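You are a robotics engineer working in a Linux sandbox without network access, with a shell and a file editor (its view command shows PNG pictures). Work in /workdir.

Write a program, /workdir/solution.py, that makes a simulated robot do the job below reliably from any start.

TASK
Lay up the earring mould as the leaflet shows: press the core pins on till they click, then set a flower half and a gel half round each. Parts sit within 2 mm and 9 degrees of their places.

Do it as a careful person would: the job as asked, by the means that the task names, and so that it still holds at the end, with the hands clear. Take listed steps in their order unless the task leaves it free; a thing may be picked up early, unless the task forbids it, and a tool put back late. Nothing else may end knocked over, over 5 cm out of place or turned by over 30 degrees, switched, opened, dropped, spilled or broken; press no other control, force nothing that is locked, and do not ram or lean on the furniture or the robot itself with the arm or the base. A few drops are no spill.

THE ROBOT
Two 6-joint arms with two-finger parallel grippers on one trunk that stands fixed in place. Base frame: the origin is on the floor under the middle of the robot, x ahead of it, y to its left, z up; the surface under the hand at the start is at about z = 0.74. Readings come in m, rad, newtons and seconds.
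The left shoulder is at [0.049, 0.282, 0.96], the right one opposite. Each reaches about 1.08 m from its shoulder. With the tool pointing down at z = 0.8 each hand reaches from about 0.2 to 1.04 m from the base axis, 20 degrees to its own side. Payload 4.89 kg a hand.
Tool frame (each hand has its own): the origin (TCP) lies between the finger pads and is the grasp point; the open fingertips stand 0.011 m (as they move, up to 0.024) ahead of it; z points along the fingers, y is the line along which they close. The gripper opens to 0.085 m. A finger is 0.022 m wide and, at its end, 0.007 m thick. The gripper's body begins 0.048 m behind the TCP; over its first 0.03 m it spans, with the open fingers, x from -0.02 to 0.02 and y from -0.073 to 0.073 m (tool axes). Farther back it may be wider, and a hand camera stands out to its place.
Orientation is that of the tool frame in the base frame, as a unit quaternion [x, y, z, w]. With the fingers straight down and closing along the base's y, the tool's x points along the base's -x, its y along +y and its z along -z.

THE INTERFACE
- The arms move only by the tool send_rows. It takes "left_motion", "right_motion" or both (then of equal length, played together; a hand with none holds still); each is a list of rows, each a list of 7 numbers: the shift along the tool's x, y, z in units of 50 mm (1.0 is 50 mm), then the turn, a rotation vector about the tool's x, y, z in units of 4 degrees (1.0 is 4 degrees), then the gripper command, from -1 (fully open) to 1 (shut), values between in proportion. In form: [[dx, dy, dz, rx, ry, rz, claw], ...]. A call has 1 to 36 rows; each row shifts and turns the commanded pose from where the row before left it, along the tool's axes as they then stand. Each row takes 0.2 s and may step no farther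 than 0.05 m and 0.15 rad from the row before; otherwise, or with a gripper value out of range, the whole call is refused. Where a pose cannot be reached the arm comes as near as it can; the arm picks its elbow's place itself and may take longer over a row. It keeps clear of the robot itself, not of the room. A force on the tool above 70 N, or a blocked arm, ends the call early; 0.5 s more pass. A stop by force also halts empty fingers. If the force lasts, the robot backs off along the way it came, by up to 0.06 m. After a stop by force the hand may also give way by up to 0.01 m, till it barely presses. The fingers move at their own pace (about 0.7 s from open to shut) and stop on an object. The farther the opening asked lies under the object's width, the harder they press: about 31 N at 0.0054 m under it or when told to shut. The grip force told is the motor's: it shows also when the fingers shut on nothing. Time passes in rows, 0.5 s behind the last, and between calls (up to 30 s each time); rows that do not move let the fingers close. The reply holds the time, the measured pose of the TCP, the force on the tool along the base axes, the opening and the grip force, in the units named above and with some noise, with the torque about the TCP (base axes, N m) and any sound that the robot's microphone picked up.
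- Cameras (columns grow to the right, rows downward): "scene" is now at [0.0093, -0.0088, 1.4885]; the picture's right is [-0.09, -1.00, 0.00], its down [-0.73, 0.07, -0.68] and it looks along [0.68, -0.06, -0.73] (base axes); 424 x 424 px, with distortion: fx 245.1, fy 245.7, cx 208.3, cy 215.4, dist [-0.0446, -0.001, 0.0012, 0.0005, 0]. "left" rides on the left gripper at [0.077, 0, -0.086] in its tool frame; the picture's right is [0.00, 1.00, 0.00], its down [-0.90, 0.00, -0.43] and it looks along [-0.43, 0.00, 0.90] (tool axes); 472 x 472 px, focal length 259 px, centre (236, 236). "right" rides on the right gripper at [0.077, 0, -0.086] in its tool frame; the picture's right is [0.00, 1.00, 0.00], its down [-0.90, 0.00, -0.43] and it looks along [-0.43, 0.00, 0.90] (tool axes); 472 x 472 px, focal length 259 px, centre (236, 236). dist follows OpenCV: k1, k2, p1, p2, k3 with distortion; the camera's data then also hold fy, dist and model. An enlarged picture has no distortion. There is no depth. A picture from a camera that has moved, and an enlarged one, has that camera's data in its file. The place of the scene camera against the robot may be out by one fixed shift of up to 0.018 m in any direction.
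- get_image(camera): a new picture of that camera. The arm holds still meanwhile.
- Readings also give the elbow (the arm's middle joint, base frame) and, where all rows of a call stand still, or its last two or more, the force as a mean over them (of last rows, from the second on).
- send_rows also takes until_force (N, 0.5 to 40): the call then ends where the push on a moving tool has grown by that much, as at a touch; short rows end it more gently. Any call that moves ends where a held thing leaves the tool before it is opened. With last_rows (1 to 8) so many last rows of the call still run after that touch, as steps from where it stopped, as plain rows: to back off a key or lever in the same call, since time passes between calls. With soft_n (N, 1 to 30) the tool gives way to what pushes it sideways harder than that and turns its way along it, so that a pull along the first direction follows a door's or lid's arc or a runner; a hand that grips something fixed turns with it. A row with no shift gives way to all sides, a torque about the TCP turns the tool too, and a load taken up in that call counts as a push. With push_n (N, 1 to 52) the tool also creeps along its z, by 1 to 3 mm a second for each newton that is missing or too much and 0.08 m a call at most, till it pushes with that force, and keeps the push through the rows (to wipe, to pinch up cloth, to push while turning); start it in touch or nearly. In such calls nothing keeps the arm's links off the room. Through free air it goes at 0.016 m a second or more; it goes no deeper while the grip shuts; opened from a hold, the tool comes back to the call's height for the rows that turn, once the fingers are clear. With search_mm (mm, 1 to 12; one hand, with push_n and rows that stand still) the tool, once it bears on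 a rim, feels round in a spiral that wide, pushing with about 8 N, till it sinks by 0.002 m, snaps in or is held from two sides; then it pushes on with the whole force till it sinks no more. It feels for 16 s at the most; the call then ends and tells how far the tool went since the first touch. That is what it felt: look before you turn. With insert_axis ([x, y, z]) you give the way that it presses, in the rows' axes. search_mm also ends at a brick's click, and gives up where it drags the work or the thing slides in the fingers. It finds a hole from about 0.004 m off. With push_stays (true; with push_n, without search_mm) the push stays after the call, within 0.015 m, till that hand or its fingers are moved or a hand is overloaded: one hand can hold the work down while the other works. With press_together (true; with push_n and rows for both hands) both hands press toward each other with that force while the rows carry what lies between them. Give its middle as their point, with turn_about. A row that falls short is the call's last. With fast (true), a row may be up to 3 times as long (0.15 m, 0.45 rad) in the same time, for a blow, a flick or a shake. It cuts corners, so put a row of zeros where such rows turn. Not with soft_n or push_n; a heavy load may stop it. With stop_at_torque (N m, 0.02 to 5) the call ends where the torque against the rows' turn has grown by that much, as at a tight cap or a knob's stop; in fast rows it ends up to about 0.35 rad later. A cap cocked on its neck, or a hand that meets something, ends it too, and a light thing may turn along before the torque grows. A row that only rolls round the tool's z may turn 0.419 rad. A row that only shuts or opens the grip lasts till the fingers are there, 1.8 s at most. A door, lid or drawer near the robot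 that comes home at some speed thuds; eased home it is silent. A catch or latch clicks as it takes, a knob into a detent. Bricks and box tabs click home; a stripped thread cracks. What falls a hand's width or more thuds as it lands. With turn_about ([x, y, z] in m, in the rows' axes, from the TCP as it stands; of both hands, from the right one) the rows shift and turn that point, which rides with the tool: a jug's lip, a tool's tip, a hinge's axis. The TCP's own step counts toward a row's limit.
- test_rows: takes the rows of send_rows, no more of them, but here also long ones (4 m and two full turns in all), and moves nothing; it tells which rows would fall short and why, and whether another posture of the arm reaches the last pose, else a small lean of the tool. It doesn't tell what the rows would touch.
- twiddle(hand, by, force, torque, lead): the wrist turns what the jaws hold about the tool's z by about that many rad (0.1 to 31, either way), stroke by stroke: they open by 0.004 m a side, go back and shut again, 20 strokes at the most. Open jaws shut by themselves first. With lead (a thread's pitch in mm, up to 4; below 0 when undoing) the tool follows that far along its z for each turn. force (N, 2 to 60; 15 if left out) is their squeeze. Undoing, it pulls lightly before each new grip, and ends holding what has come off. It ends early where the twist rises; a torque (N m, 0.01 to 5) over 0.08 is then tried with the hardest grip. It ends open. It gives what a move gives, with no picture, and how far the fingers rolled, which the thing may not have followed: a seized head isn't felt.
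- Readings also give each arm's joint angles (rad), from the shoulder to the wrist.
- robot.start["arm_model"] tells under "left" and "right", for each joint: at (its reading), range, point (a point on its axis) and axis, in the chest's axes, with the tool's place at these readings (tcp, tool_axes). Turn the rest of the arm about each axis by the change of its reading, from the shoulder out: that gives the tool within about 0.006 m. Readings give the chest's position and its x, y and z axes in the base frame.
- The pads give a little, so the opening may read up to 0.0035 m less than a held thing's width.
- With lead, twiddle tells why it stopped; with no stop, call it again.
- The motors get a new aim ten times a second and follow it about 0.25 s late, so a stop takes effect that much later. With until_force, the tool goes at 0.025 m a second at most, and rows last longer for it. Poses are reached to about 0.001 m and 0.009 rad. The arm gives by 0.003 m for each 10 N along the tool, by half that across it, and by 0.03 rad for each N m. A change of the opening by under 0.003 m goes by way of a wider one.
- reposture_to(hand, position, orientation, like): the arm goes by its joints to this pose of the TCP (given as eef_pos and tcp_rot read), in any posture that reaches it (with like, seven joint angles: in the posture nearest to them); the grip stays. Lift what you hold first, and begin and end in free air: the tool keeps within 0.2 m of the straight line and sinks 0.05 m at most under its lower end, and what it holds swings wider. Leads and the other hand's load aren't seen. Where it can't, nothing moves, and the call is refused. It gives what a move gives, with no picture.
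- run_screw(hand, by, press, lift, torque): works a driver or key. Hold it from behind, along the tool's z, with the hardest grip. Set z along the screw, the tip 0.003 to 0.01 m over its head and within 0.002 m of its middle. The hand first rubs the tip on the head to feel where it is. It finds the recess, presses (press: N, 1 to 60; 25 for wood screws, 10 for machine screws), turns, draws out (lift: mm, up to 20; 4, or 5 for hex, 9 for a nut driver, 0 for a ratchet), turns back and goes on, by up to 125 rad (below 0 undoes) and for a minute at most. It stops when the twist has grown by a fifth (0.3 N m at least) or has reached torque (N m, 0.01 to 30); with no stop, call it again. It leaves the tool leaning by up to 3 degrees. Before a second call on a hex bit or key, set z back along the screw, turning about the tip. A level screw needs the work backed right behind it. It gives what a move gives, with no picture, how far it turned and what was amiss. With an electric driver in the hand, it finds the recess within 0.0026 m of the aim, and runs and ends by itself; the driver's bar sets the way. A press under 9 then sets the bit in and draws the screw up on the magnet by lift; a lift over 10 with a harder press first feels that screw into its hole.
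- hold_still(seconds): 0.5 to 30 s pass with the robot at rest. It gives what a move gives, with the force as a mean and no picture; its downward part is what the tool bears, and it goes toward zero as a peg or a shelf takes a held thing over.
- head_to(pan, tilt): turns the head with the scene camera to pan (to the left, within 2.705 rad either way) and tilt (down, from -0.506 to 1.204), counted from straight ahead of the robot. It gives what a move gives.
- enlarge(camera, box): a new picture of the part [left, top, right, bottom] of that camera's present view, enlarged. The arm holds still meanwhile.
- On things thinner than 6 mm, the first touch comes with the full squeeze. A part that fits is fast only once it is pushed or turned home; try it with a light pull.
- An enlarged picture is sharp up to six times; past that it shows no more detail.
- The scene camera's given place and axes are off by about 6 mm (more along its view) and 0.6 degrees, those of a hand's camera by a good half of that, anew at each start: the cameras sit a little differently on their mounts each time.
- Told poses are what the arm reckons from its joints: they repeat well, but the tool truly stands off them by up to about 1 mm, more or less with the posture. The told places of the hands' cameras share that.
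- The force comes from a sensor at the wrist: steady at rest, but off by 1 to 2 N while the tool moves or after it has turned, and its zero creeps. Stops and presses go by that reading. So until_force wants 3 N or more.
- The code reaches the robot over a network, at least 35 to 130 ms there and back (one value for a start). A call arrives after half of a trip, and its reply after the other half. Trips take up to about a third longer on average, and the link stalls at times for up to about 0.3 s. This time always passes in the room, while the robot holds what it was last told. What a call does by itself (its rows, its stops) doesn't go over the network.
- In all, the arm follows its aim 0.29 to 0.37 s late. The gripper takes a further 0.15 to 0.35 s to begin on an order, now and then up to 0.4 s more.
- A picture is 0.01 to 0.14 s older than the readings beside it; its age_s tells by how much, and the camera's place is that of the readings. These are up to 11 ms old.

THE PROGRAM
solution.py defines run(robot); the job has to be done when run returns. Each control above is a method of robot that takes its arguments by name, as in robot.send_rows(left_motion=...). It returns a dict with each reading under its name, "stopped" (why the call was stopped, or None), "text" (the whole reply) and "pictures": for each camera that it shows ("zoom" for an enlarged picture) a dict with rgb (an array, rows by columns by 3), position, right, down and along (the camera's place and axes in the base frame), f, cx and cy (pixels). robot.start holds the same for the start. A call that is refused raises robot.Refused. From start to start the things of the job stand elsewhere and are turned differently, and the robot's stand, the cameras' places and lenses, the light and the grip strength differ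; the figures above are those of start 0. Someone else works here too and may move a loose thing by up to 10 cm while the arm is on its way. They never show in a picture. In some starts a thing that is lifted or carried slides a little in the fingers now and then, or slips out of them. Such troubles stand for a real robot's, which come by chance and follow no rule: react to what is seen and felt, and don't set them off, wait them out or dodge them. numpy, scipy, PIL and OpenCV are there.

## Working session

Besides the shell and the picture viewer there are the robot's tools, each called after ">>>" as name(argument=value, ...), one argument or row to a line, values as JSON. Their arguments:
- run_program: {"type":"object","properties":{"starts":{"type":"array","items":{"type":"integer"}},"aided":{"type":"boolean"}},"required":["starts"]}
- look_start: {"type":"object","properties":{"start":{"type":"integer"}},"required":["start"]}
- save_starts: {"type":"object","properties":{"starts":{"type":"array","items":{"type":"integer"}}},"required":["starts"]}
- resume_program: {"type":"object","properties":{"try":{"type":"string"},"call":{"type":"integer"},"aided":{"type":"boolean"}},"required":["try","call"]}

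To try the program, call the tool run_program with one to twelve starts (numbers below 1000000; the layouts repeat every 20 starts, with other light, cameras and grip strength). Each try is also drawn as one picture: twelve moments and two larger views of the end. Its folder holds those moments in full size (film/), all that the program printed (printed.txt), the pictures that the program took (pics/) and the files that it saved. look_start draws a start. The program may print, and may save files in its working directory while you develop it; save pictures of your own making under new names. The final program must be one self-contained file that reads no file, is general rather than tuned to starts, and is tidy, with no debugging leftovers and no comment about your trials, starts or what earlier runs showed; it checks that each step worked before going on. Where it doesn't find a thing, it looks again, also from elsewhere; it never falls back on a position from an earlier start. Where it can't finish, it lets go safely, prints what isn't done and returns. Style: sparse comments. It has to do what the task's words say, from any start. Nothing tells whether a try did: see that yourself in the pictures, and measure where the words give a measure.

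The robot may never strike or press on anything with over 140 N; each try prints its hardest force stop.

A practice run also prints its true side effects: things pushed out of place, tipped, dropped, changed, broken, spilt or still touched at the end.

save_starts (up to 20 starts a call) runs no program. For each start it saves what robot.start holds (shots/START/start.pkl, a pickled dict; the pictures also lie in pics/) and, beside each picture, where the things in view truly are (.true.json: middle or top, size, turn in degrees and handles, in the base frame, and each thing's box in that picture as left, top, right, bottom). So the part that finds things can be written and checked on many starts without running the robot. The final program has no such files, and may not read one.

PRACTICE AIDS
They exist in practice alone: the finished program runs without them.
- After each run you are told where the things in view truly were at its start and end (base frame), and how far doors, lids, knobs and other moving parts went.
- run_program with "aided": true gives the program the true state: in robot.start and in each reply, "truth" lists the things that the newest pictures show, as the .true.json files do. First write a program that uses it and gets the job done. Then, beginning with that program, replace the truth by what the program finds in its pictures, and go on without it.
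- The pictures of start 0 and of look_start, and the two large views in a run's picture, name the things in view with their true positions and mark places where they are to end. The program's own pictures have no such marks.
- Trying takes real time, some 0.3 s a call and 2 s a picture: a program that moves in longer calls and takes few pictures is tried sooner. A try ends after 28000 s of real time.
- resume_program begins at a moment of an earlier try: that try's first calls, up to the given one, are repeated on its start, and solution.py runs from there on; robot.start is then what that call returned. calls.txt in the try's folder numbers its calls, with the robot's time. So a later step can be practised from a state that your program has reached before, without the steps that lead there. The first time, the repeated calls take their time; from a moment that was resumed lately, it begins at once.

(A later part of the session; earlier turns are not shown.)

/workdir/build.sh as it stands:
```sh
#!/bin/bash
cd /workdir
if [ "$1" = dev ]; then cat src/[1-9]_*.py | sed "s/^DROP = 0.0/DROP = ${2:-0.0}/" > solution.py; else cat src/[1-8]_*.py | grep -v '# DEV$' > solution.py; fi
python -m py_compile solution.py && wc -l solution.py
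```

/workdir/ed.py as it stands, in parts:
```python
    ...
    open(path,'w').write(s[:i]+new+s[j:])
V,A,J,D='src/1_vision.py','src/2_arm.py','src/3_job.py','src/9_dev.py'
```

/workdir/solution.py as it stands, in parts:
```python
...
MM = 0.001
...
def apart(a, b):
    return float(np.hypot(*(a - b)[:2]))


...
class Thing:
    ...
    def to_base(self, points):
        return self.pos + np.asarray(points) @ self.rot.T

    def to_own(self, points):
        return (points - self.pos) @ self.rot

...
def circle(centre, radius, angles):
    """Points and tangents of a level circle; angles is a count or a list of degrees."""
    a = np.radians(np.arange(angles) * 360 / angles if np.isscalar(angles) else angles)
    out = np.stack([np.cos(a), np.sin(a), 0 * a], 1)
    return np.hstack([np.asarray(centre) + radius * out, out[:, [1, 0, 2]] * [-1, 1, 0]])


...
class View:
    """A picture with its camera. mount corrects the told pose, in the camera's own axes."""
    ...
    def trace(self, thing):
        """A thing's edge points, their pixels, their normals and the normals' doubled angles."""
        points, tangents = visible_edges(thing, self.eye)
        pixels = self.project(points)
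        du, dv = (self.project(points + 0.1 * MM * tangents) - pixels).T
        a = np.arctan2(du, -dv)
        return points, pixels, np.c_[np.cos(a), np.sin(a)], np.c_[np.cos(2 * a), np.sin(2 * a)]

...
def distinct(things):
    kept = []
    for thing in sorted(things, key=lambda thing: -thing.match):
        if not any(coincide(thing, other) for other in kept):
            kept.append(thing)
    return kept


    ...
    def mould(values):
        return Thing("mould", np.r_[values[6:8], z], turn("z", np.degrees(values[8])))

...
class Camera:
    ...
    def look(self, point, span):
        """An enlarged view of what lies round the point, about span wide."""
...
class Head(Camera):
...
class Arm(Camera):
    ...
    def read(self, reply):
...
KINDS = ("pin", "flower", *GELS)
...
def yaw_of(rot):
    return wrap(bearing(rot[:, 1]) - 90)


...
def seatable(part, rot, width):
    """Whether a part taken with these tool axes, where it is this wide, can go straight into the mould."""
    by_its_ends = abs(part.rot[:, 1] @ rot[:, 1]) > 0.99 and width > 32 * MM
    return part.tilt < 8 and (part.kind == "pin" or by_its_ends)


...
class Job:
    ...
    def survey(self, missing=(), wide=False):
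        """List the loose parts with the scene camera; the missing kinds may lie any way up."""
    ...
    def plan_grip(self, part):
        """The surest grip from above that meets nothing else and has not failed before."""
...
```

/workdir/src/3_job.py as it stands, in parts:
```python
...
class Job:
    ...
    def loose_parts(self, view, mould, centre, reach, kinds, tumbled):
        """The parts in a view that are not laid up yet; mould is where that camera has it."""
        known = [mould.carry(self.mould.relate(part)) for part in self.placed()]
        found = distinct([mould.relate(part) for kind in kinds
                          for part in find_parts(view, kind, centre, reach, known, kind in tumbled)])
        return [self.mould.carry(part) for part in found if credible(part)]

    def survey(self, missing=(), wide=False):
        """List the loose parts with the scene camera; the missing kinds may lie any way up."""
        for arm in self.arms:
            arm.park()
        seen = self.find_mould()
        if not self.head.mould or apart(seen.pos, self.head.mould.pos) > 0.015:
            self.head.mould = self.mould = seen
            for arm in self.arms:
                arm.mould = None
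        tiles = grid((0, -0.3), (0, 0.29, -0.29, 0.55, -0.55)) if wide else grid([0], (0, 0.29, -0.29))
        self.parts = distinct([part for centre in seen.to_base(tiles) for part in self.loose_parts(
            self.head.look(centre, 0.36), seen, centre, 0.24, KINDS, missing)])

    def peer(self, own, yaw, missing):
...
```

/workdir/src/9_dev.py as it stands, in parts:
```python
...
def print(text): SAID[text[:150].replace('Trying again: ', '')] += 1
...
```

View /workdir/m.png

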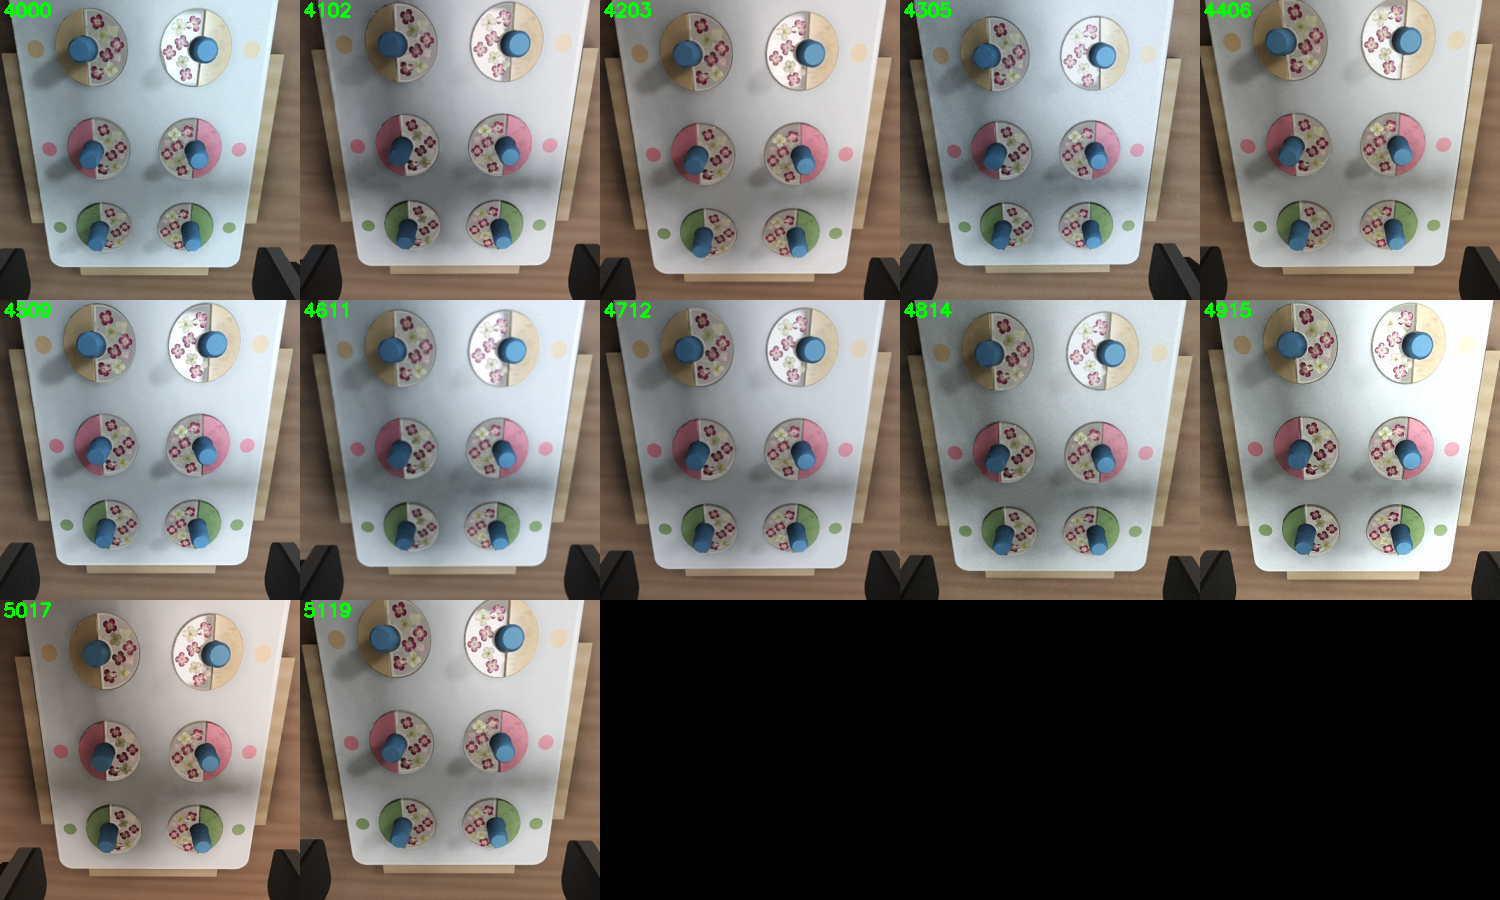

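View /workdir/m2.png

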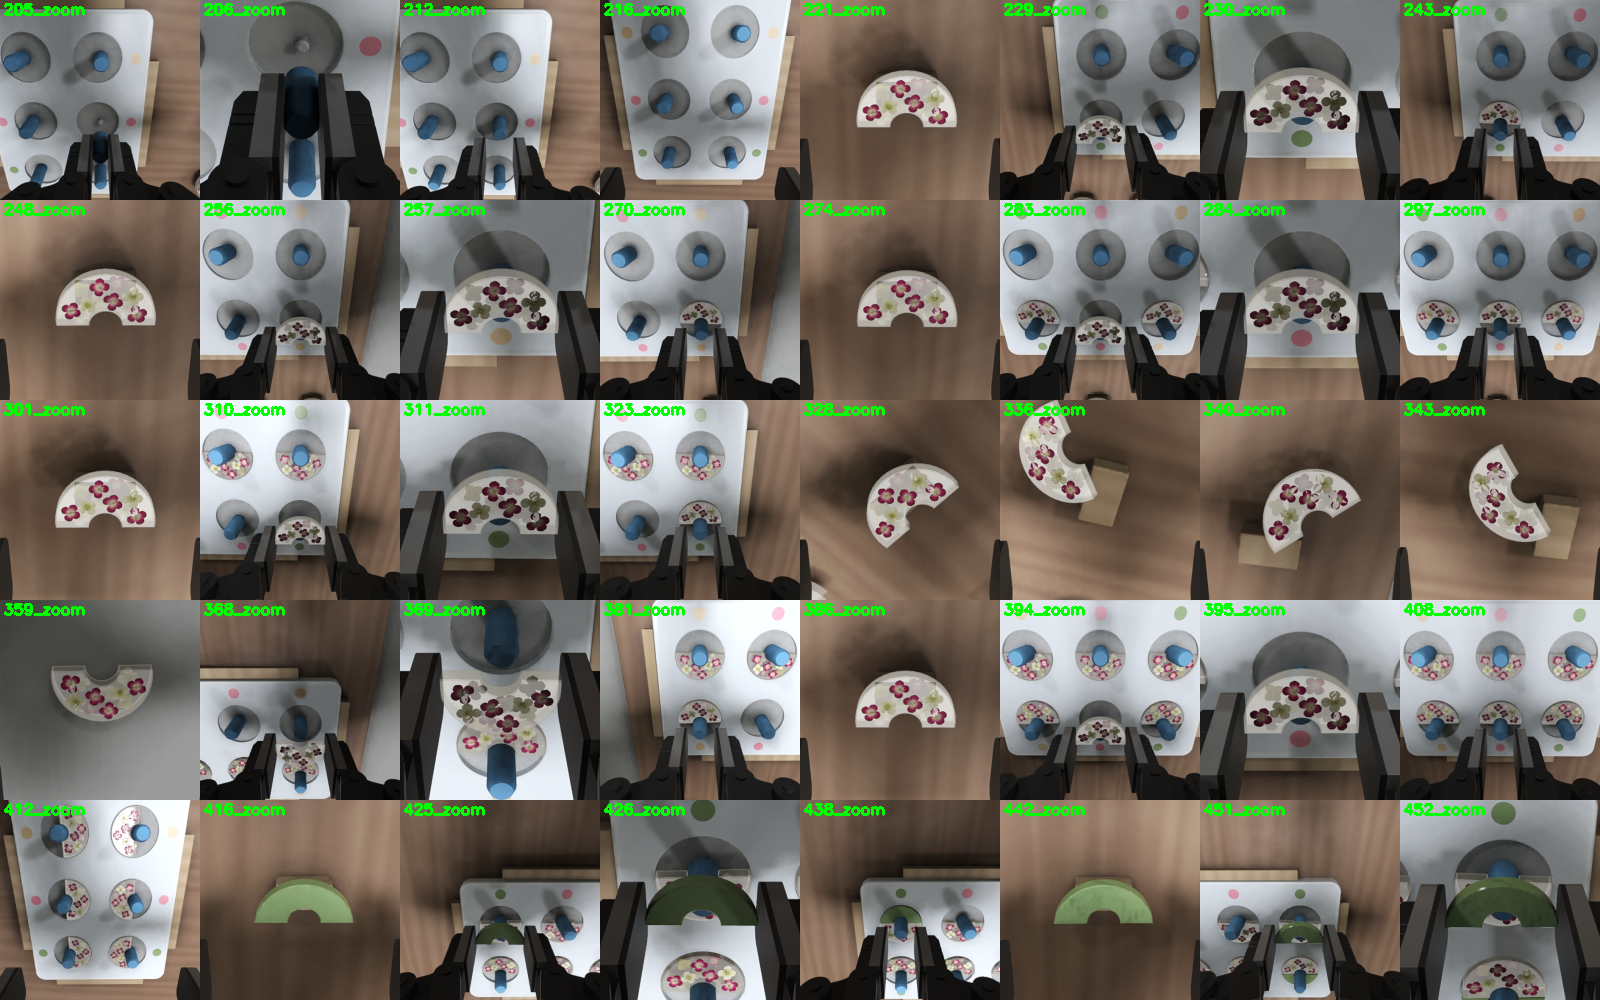

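```bash
cd /workdir && cat > t35.py <<'E'
import json,glob,sys
from solution import *
from multiprocessing import Pool
cv2.setNumThreads(1)
np.set_printoptions(suppress=True,precision=0)
def load(j):
    c={k:np.array(v) if isinstance(v,list) else v for k,v in json.load(open(j)).items()}; c['rgb']=cv2.imread(j[:-4]+'png')[...,::-1].copy(); return c
class Fake:
    def __init__(s,d):
        s.js=[j for j in sorted(glob.glob(d+'/pics/*.json'),key=lambda p:int(p.split('/')[-1].split('_')[0])) if '/000' not in j]; s.start={'pictures':{'scene':load(d+'/pics/000_scene.json')}}; s.used=[]
    def head_to(s,**k): pass
    def get_image(s,camera): return {'pictures':{'scene':load(s.js.pop(0))}}
    def enlarge(s,camera,box): s.used.append(load(s.js.pop(0))); return {'pictures':{'zoom':s.used[-1]}}
def go(d):
    r=Fake(d); j=Job.__new__(Job); j.head=Head(r,'scene'); j.arms=[]; j.done=set(); j.failed=[]; j.mould=None
    j.survey(); j.pedestals=[j.mould.to_own(p.middle) for p in j.parts if p.kind!='pin']
    o=[f"{d} "+str({k:sum(p.kind==k for p in j.parts) for k in KINDS})]
    for p in j.parts:
        g=j.plan_grip(p)
        if p.match<0.66 or not seatable(p,g.rot,g.width): o.append(f"    {p.kind} {j.mould.to_own(p.middle)*1000} h{p.heading:.0f} t{p.tilt:.0f} m{p.match:.2f} grip yaw {yaw_of(g.rot):.0f} cost {g.cost:.1f} {seatable(p,g.rot,g.width)}")
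    if len(sys.argv)==2:
        ims=[]
        for c in r.used[-3:]:
            v=View(c,np.zeros(6),np.zeros(3)); im=cv2.resize(c['rgb'][...,::-1],None,fx=1.5,fy=1.5)
            for p in j.parts:
                for u in v.trace(p)[1][::3]: cv2.circle(im,tuple(np.int32(u*1.5)),0,(0,255,0),-1)
            ims.append(im)
        cv2.imwrite('m2.png',np.hstack(ims))
    return '\n'.join(o)
with Pool(4) as P: print('\n'.join(P.map(go,sum((sorted(glob.glob(g)) for g in sys.argv[1:]),[]))))
E
export OMP_NUM_THREADS=1; python t35.py 'runs/034_start1352' 'runs/036_start3412'; python t35.py runs/042_start4712
```

```text
runs/034_start1352 {'pin': 6, 'flower': 6, 'green': 2, 'pink': 2, 'beige': 3}
    flower [-66. 136.   0.] h-90 t0 m0.78 grip yaw 45 cost 2.2 False
    beige [-77. 134.   0.] h-124 t0 m0.58 grip yaw 11 cost 8.4 False
runs/036_start3412 {'pin': 6, 'flower': 6, 'green': 2, 'pink': 2, 'beige': 2}
runs/042_start4712 {'pin': 6, 'flower': 6, 'green': 2, 'pink': 2, 'beige': 3}
    flower [-64. 135.   0.] h-91 t0 m0.76 grip yaw 44 cost 2.2 False
    beige [-76. 134.   0.] h-125 t0 m0.57 grip yaw 10 cost 8.4 False
```

View /workdir/m2.png

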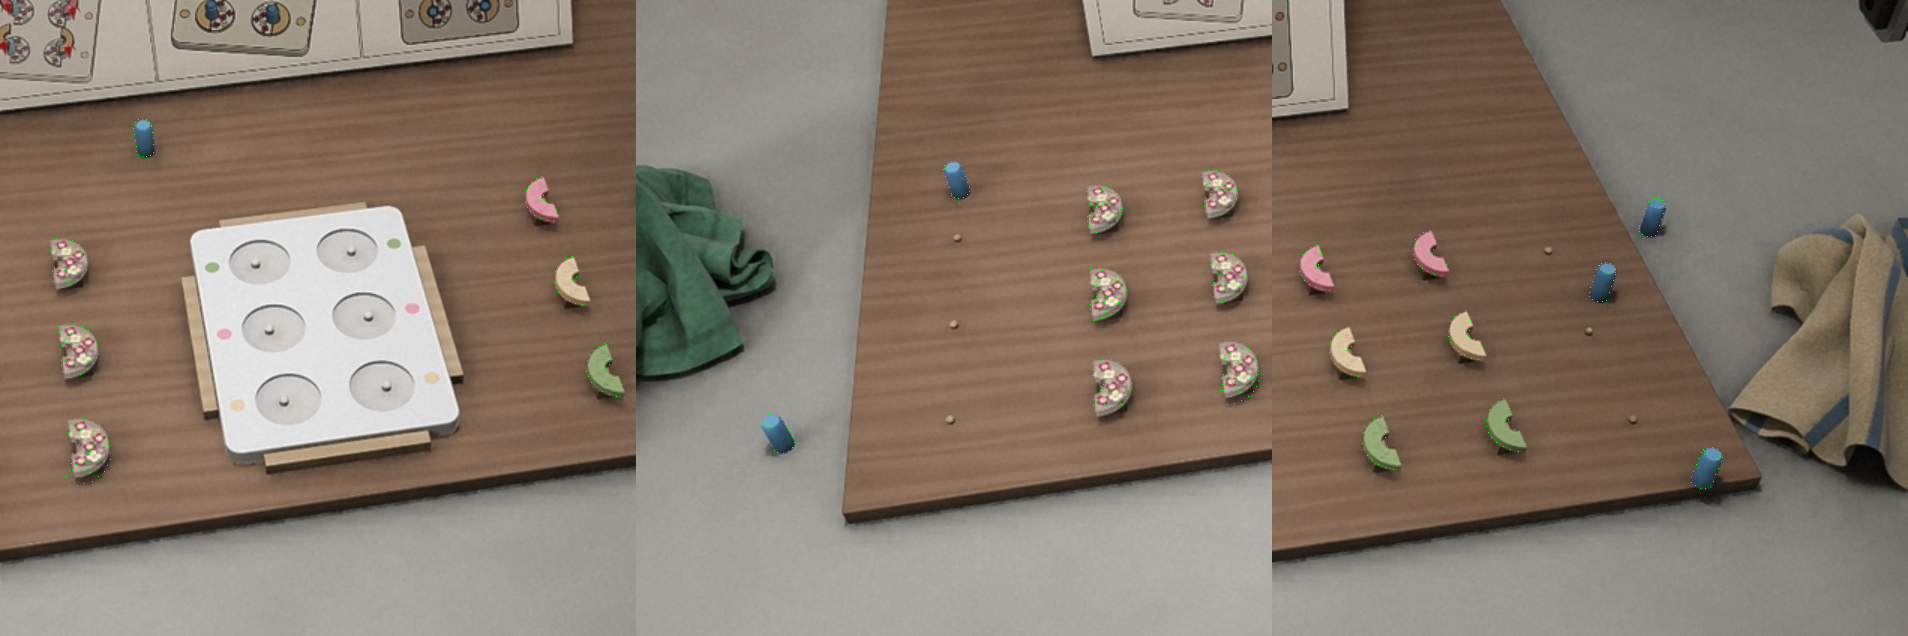

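```bash
cd /workdir && export OMP_NUM_THREADS=1; python t35.py 'runs/033*' 'runs/034*' 'runs/036*' 'runs/042*' > surv_old.txt; sed "s/{'pin': 6, 'flower': 6, 'green': 2, 'pink': 2, 'beige': 2}/ok/" surv_old.txt
```

```text
runs/033_start1049 ok
runs/033_start140 ok
runs/033_start241 {'pin': 6, 'flower': 6, 'green': 2, 'pink': 2, 'beige': 3}
    beige [-108. -387.   -0.] h77 t0 m0.58 grip yaw -103 cost -1.1 True
runs/033_start342 ok
runs/033_start443 ok
runs/033_start544 ok
runs/033_start645 ok
    pin [-141.  -39.   -0.] h94 t90 m0.88 grip yaw 4 cost -0.0 False
runs/033_start746 ok
runs/033_start847 ok
runs/033_start948 ok
runs/034_start1150 ok
runs/034_start1251 {'pin': 6, 'flower': 6, 'green': 2, 'pink': 2, 'beige': 3}
    pin [-144.  128.   -0.] h-90 t90 m0.89 grip yaw 0 cost 0.0 False
    beige [-107. -388.   -0.] h76 t0 m0.58 grip yaw -104 cost -0.9 True
runs/034_start1352 {'pin': 6, 'flower': 6, 'green': 2, 'pink': 2, 'beige': 3}
    flower [-66. 136.   0.] h-90 t0 m0.78 grip yaw 45 cost 2.2 False
    beige [-77. 134.   0.] h-124 t0 m0.58 grip yaw 11 cost 8.4 False
runs/034_start1453 ok
    pin [-144. -111.    0.] h90 t90 m0.89 grip yaw -0 cost 0.0 False
    pin [-143. -238.   -0.] h88 t90 m0.87 grip yaw -2 cost 0.0 False
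runs/034_start1554 {'pin': 6, 'flower': 6, 'green': 2, 'pink': 2, 'beige': 4}
    beige [-125.  333.   -0.] h153 t0 m0.57 grip yaw -27 cost -1.9 True
    beige [ -82. -359.    0.] h118 t0 m0.57 grip yaw -62 cost -2.5 True
runs/034_start1655 ok
runs/034_start1756 {'pin': 6, 'flower': 6, 'green': 2, 'pink': 2, 'beige': 3}
    beige [-108. -386.   -0.] h77 t0 m0.56 grip yaw -103 cost -1.2 True
runs/034_start1857 {'pin': 6, 'flower': 6, 'green': 2, 'pink': 2, 'beige': 3}
    beige [-108. -386.   -0.] h77 t0 m0.57 grip yaw -103 cost -1.2 True
runs/034_start1958 ok
runs/034_start2059 ok
    pin [-139.  -73.   -0.] h-91 t90 m0.88 grip yaw -1 cost -0.0 False
runs/036_start3001 {'pin': 6, 'flower': 6, 'green': 2, 'pink': 2, 'beige': 3}
    beige [-108. -387.   -0.] h76 t0 m0.58 grip yaw -104 cost -0.9 True
runs/036_start3104 ok
    flower [  3. 135.   0.] h-91 t180 m0.74 grip yaw -91 cost -0.5 False
    flower [ 71. 135.   0.] h-91 t180 m0.73 grip yaw -91 cost -0.5 False
runs/036_start3207 ok
runs/036_start3310 ok
runs/036_start3412 ok
runs/036_start3515 ok
runs/042_start4000 ok
runs/042_start4102 ok
    flower [ 71. 135.   0.] h-90 t180 m0.71 grip yaw -90 cost -0.5 False
runs/042_start4203 ok
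runs/042_start4305 ok
    pin [-142.  -39.   -0.] h93 t90 m0.87 grip yaw 3 cost -0.0 False
runs/042_start4406 ok
runs/042_start4509 {'pin': 6, 'flower': 6, 'green': 2, 'pink': 2, 'beige': 3}
    beige [ -85. -354.    0.] h120 t0 m0.56 grip yaw -60 cost -2.5 True
runs/042_start4611 {'pin': 6, 'flower': 6, 'green': 2, 'pink': 2, 'beige': 3}
    pin [-145.  128.    0.] h91 t90 m0.88 grip yaw 1 cost -0.0 False
    flower [  3. 205.   0.] h-91 t180 m0.74 grip yaw -91 cost -0.5 False
    flower [ 72. 135.   0.] h-91 t180 m0.73 grip yaw -91 cost -0.5 False
    beige [-108. -387.   -0.] h76 t0 m0.57 grip yaw -104 cost -0.9 True
runs/042_start4712 {'pin': 6, 'flower': 6, 'green': 2, 'pink': 2, 'beige': 3}
    flower [-64. 135.   0.] h-91 t0 m0.76 grip yaw 44 cost 2.2 False
    beige [-76. 134.   0.] h-125 t0 m0.57 grip yaw 10 cost 8.4 False
runs/042_start4814 ok
runs/042_start4915 ok
runs/042_start5017 ok
runs/042_start5119 {'pin': 6, 'flower': 6, 'green': 2, 'pink': 2, 'beige': 3}
    pin [-139.  -73.   -0.] h90 t90 m0.86 grip yaw 0 cost 0.0 False
    beige [ -83. -357.    0.] h119 t0 m0.57 grip yaw -61 cost -2.5 True
```

```bash
cd /workdir && python - <<'E'
p='src/3_job.py'; s=open(p).read()
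a='''        self.parts = distinct([part for centre in seen.to_base(tiles) for part in self.loose_parts(
            self.head.look(centre, 0.36), seen, centre, 0.24, KINDS, missing)])
'''
b='''        found = distinct([part for centre in seen.to_base(tiles) for part in self.loose_parts(
            self.head.look(centre, 0.36), seen, centre, 0.24, KINDS, missing)])
        # A faint fit that overlaps a better one is the same part read twice.
        self.parts = [part for part in found if part.match > 0.65 or not any(
            other.match > part.match and apart(other.middle, part.middle) < 18 * MM for other in found)]
'''
assert s.count(a)==1; open(p,'w').write(s.replace(a,b))
E
./build.sh && cp solution.py old/final_3.py && md5sum solution.py; export OMP_NUM_THREADS=1; python t35.py 'runs/033*' 'runs/034*' 'runs/036*' 'runs/042*' > surv_new.txt; diff surv_old.txt surv_new.txt
```

```text
1343 solution.py
f6901e166f7c1b2164fcab9c9c1d5497  solution.py
17,19c17
< runs/034_start1352 {'pin': 6, 'flower': 6, 'green': 2, 'pink': 2, 'beige': 3}
<     flower [-66. 136.   0.] h-90 t0 m0.78 grip yaw 45 cost 2.2 False
<     beige [-77. 134.   0.] h-124 t0 m0.58 grip yaw 11 cost 8.4 False
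---
> runs/034_start1352 {'pin': 6, 'flower': 6, 'green': 2, 'pink': 2, 'beige': 2}
23,24c21
< runs/034_start1554 {'pin': 6, 'flower': 6, 'green': 2, 'pink': 2, 'beige': 4}
<     beige [-125.  333.   -0.] h153 t0 m0.57 grip yaw -27 cost -1.9 True
---
> runs/034_start1554 {'pin': 6, 'flower': 6, 'green': 2, 'pink': 2, 'beige': 3}
57,59c54
< runs/042_start4712 {'pin': 6, 'flower': 6, 'green': 2, 'pink': 2, 'beige': 3}
<     flower [-64. 135.   0.] h-91 t0 m0.76 grip yaw 44 cost 2.2 False
<     beige [-76. 134.   0.] h-125 t0 m0.57 grip yaw 10 cost 8.4 False
---
> runs/042_start4712 {'pin': 6, 'flower': 6, 'green': 2, 'pink': 2, 'beige': 2}
```

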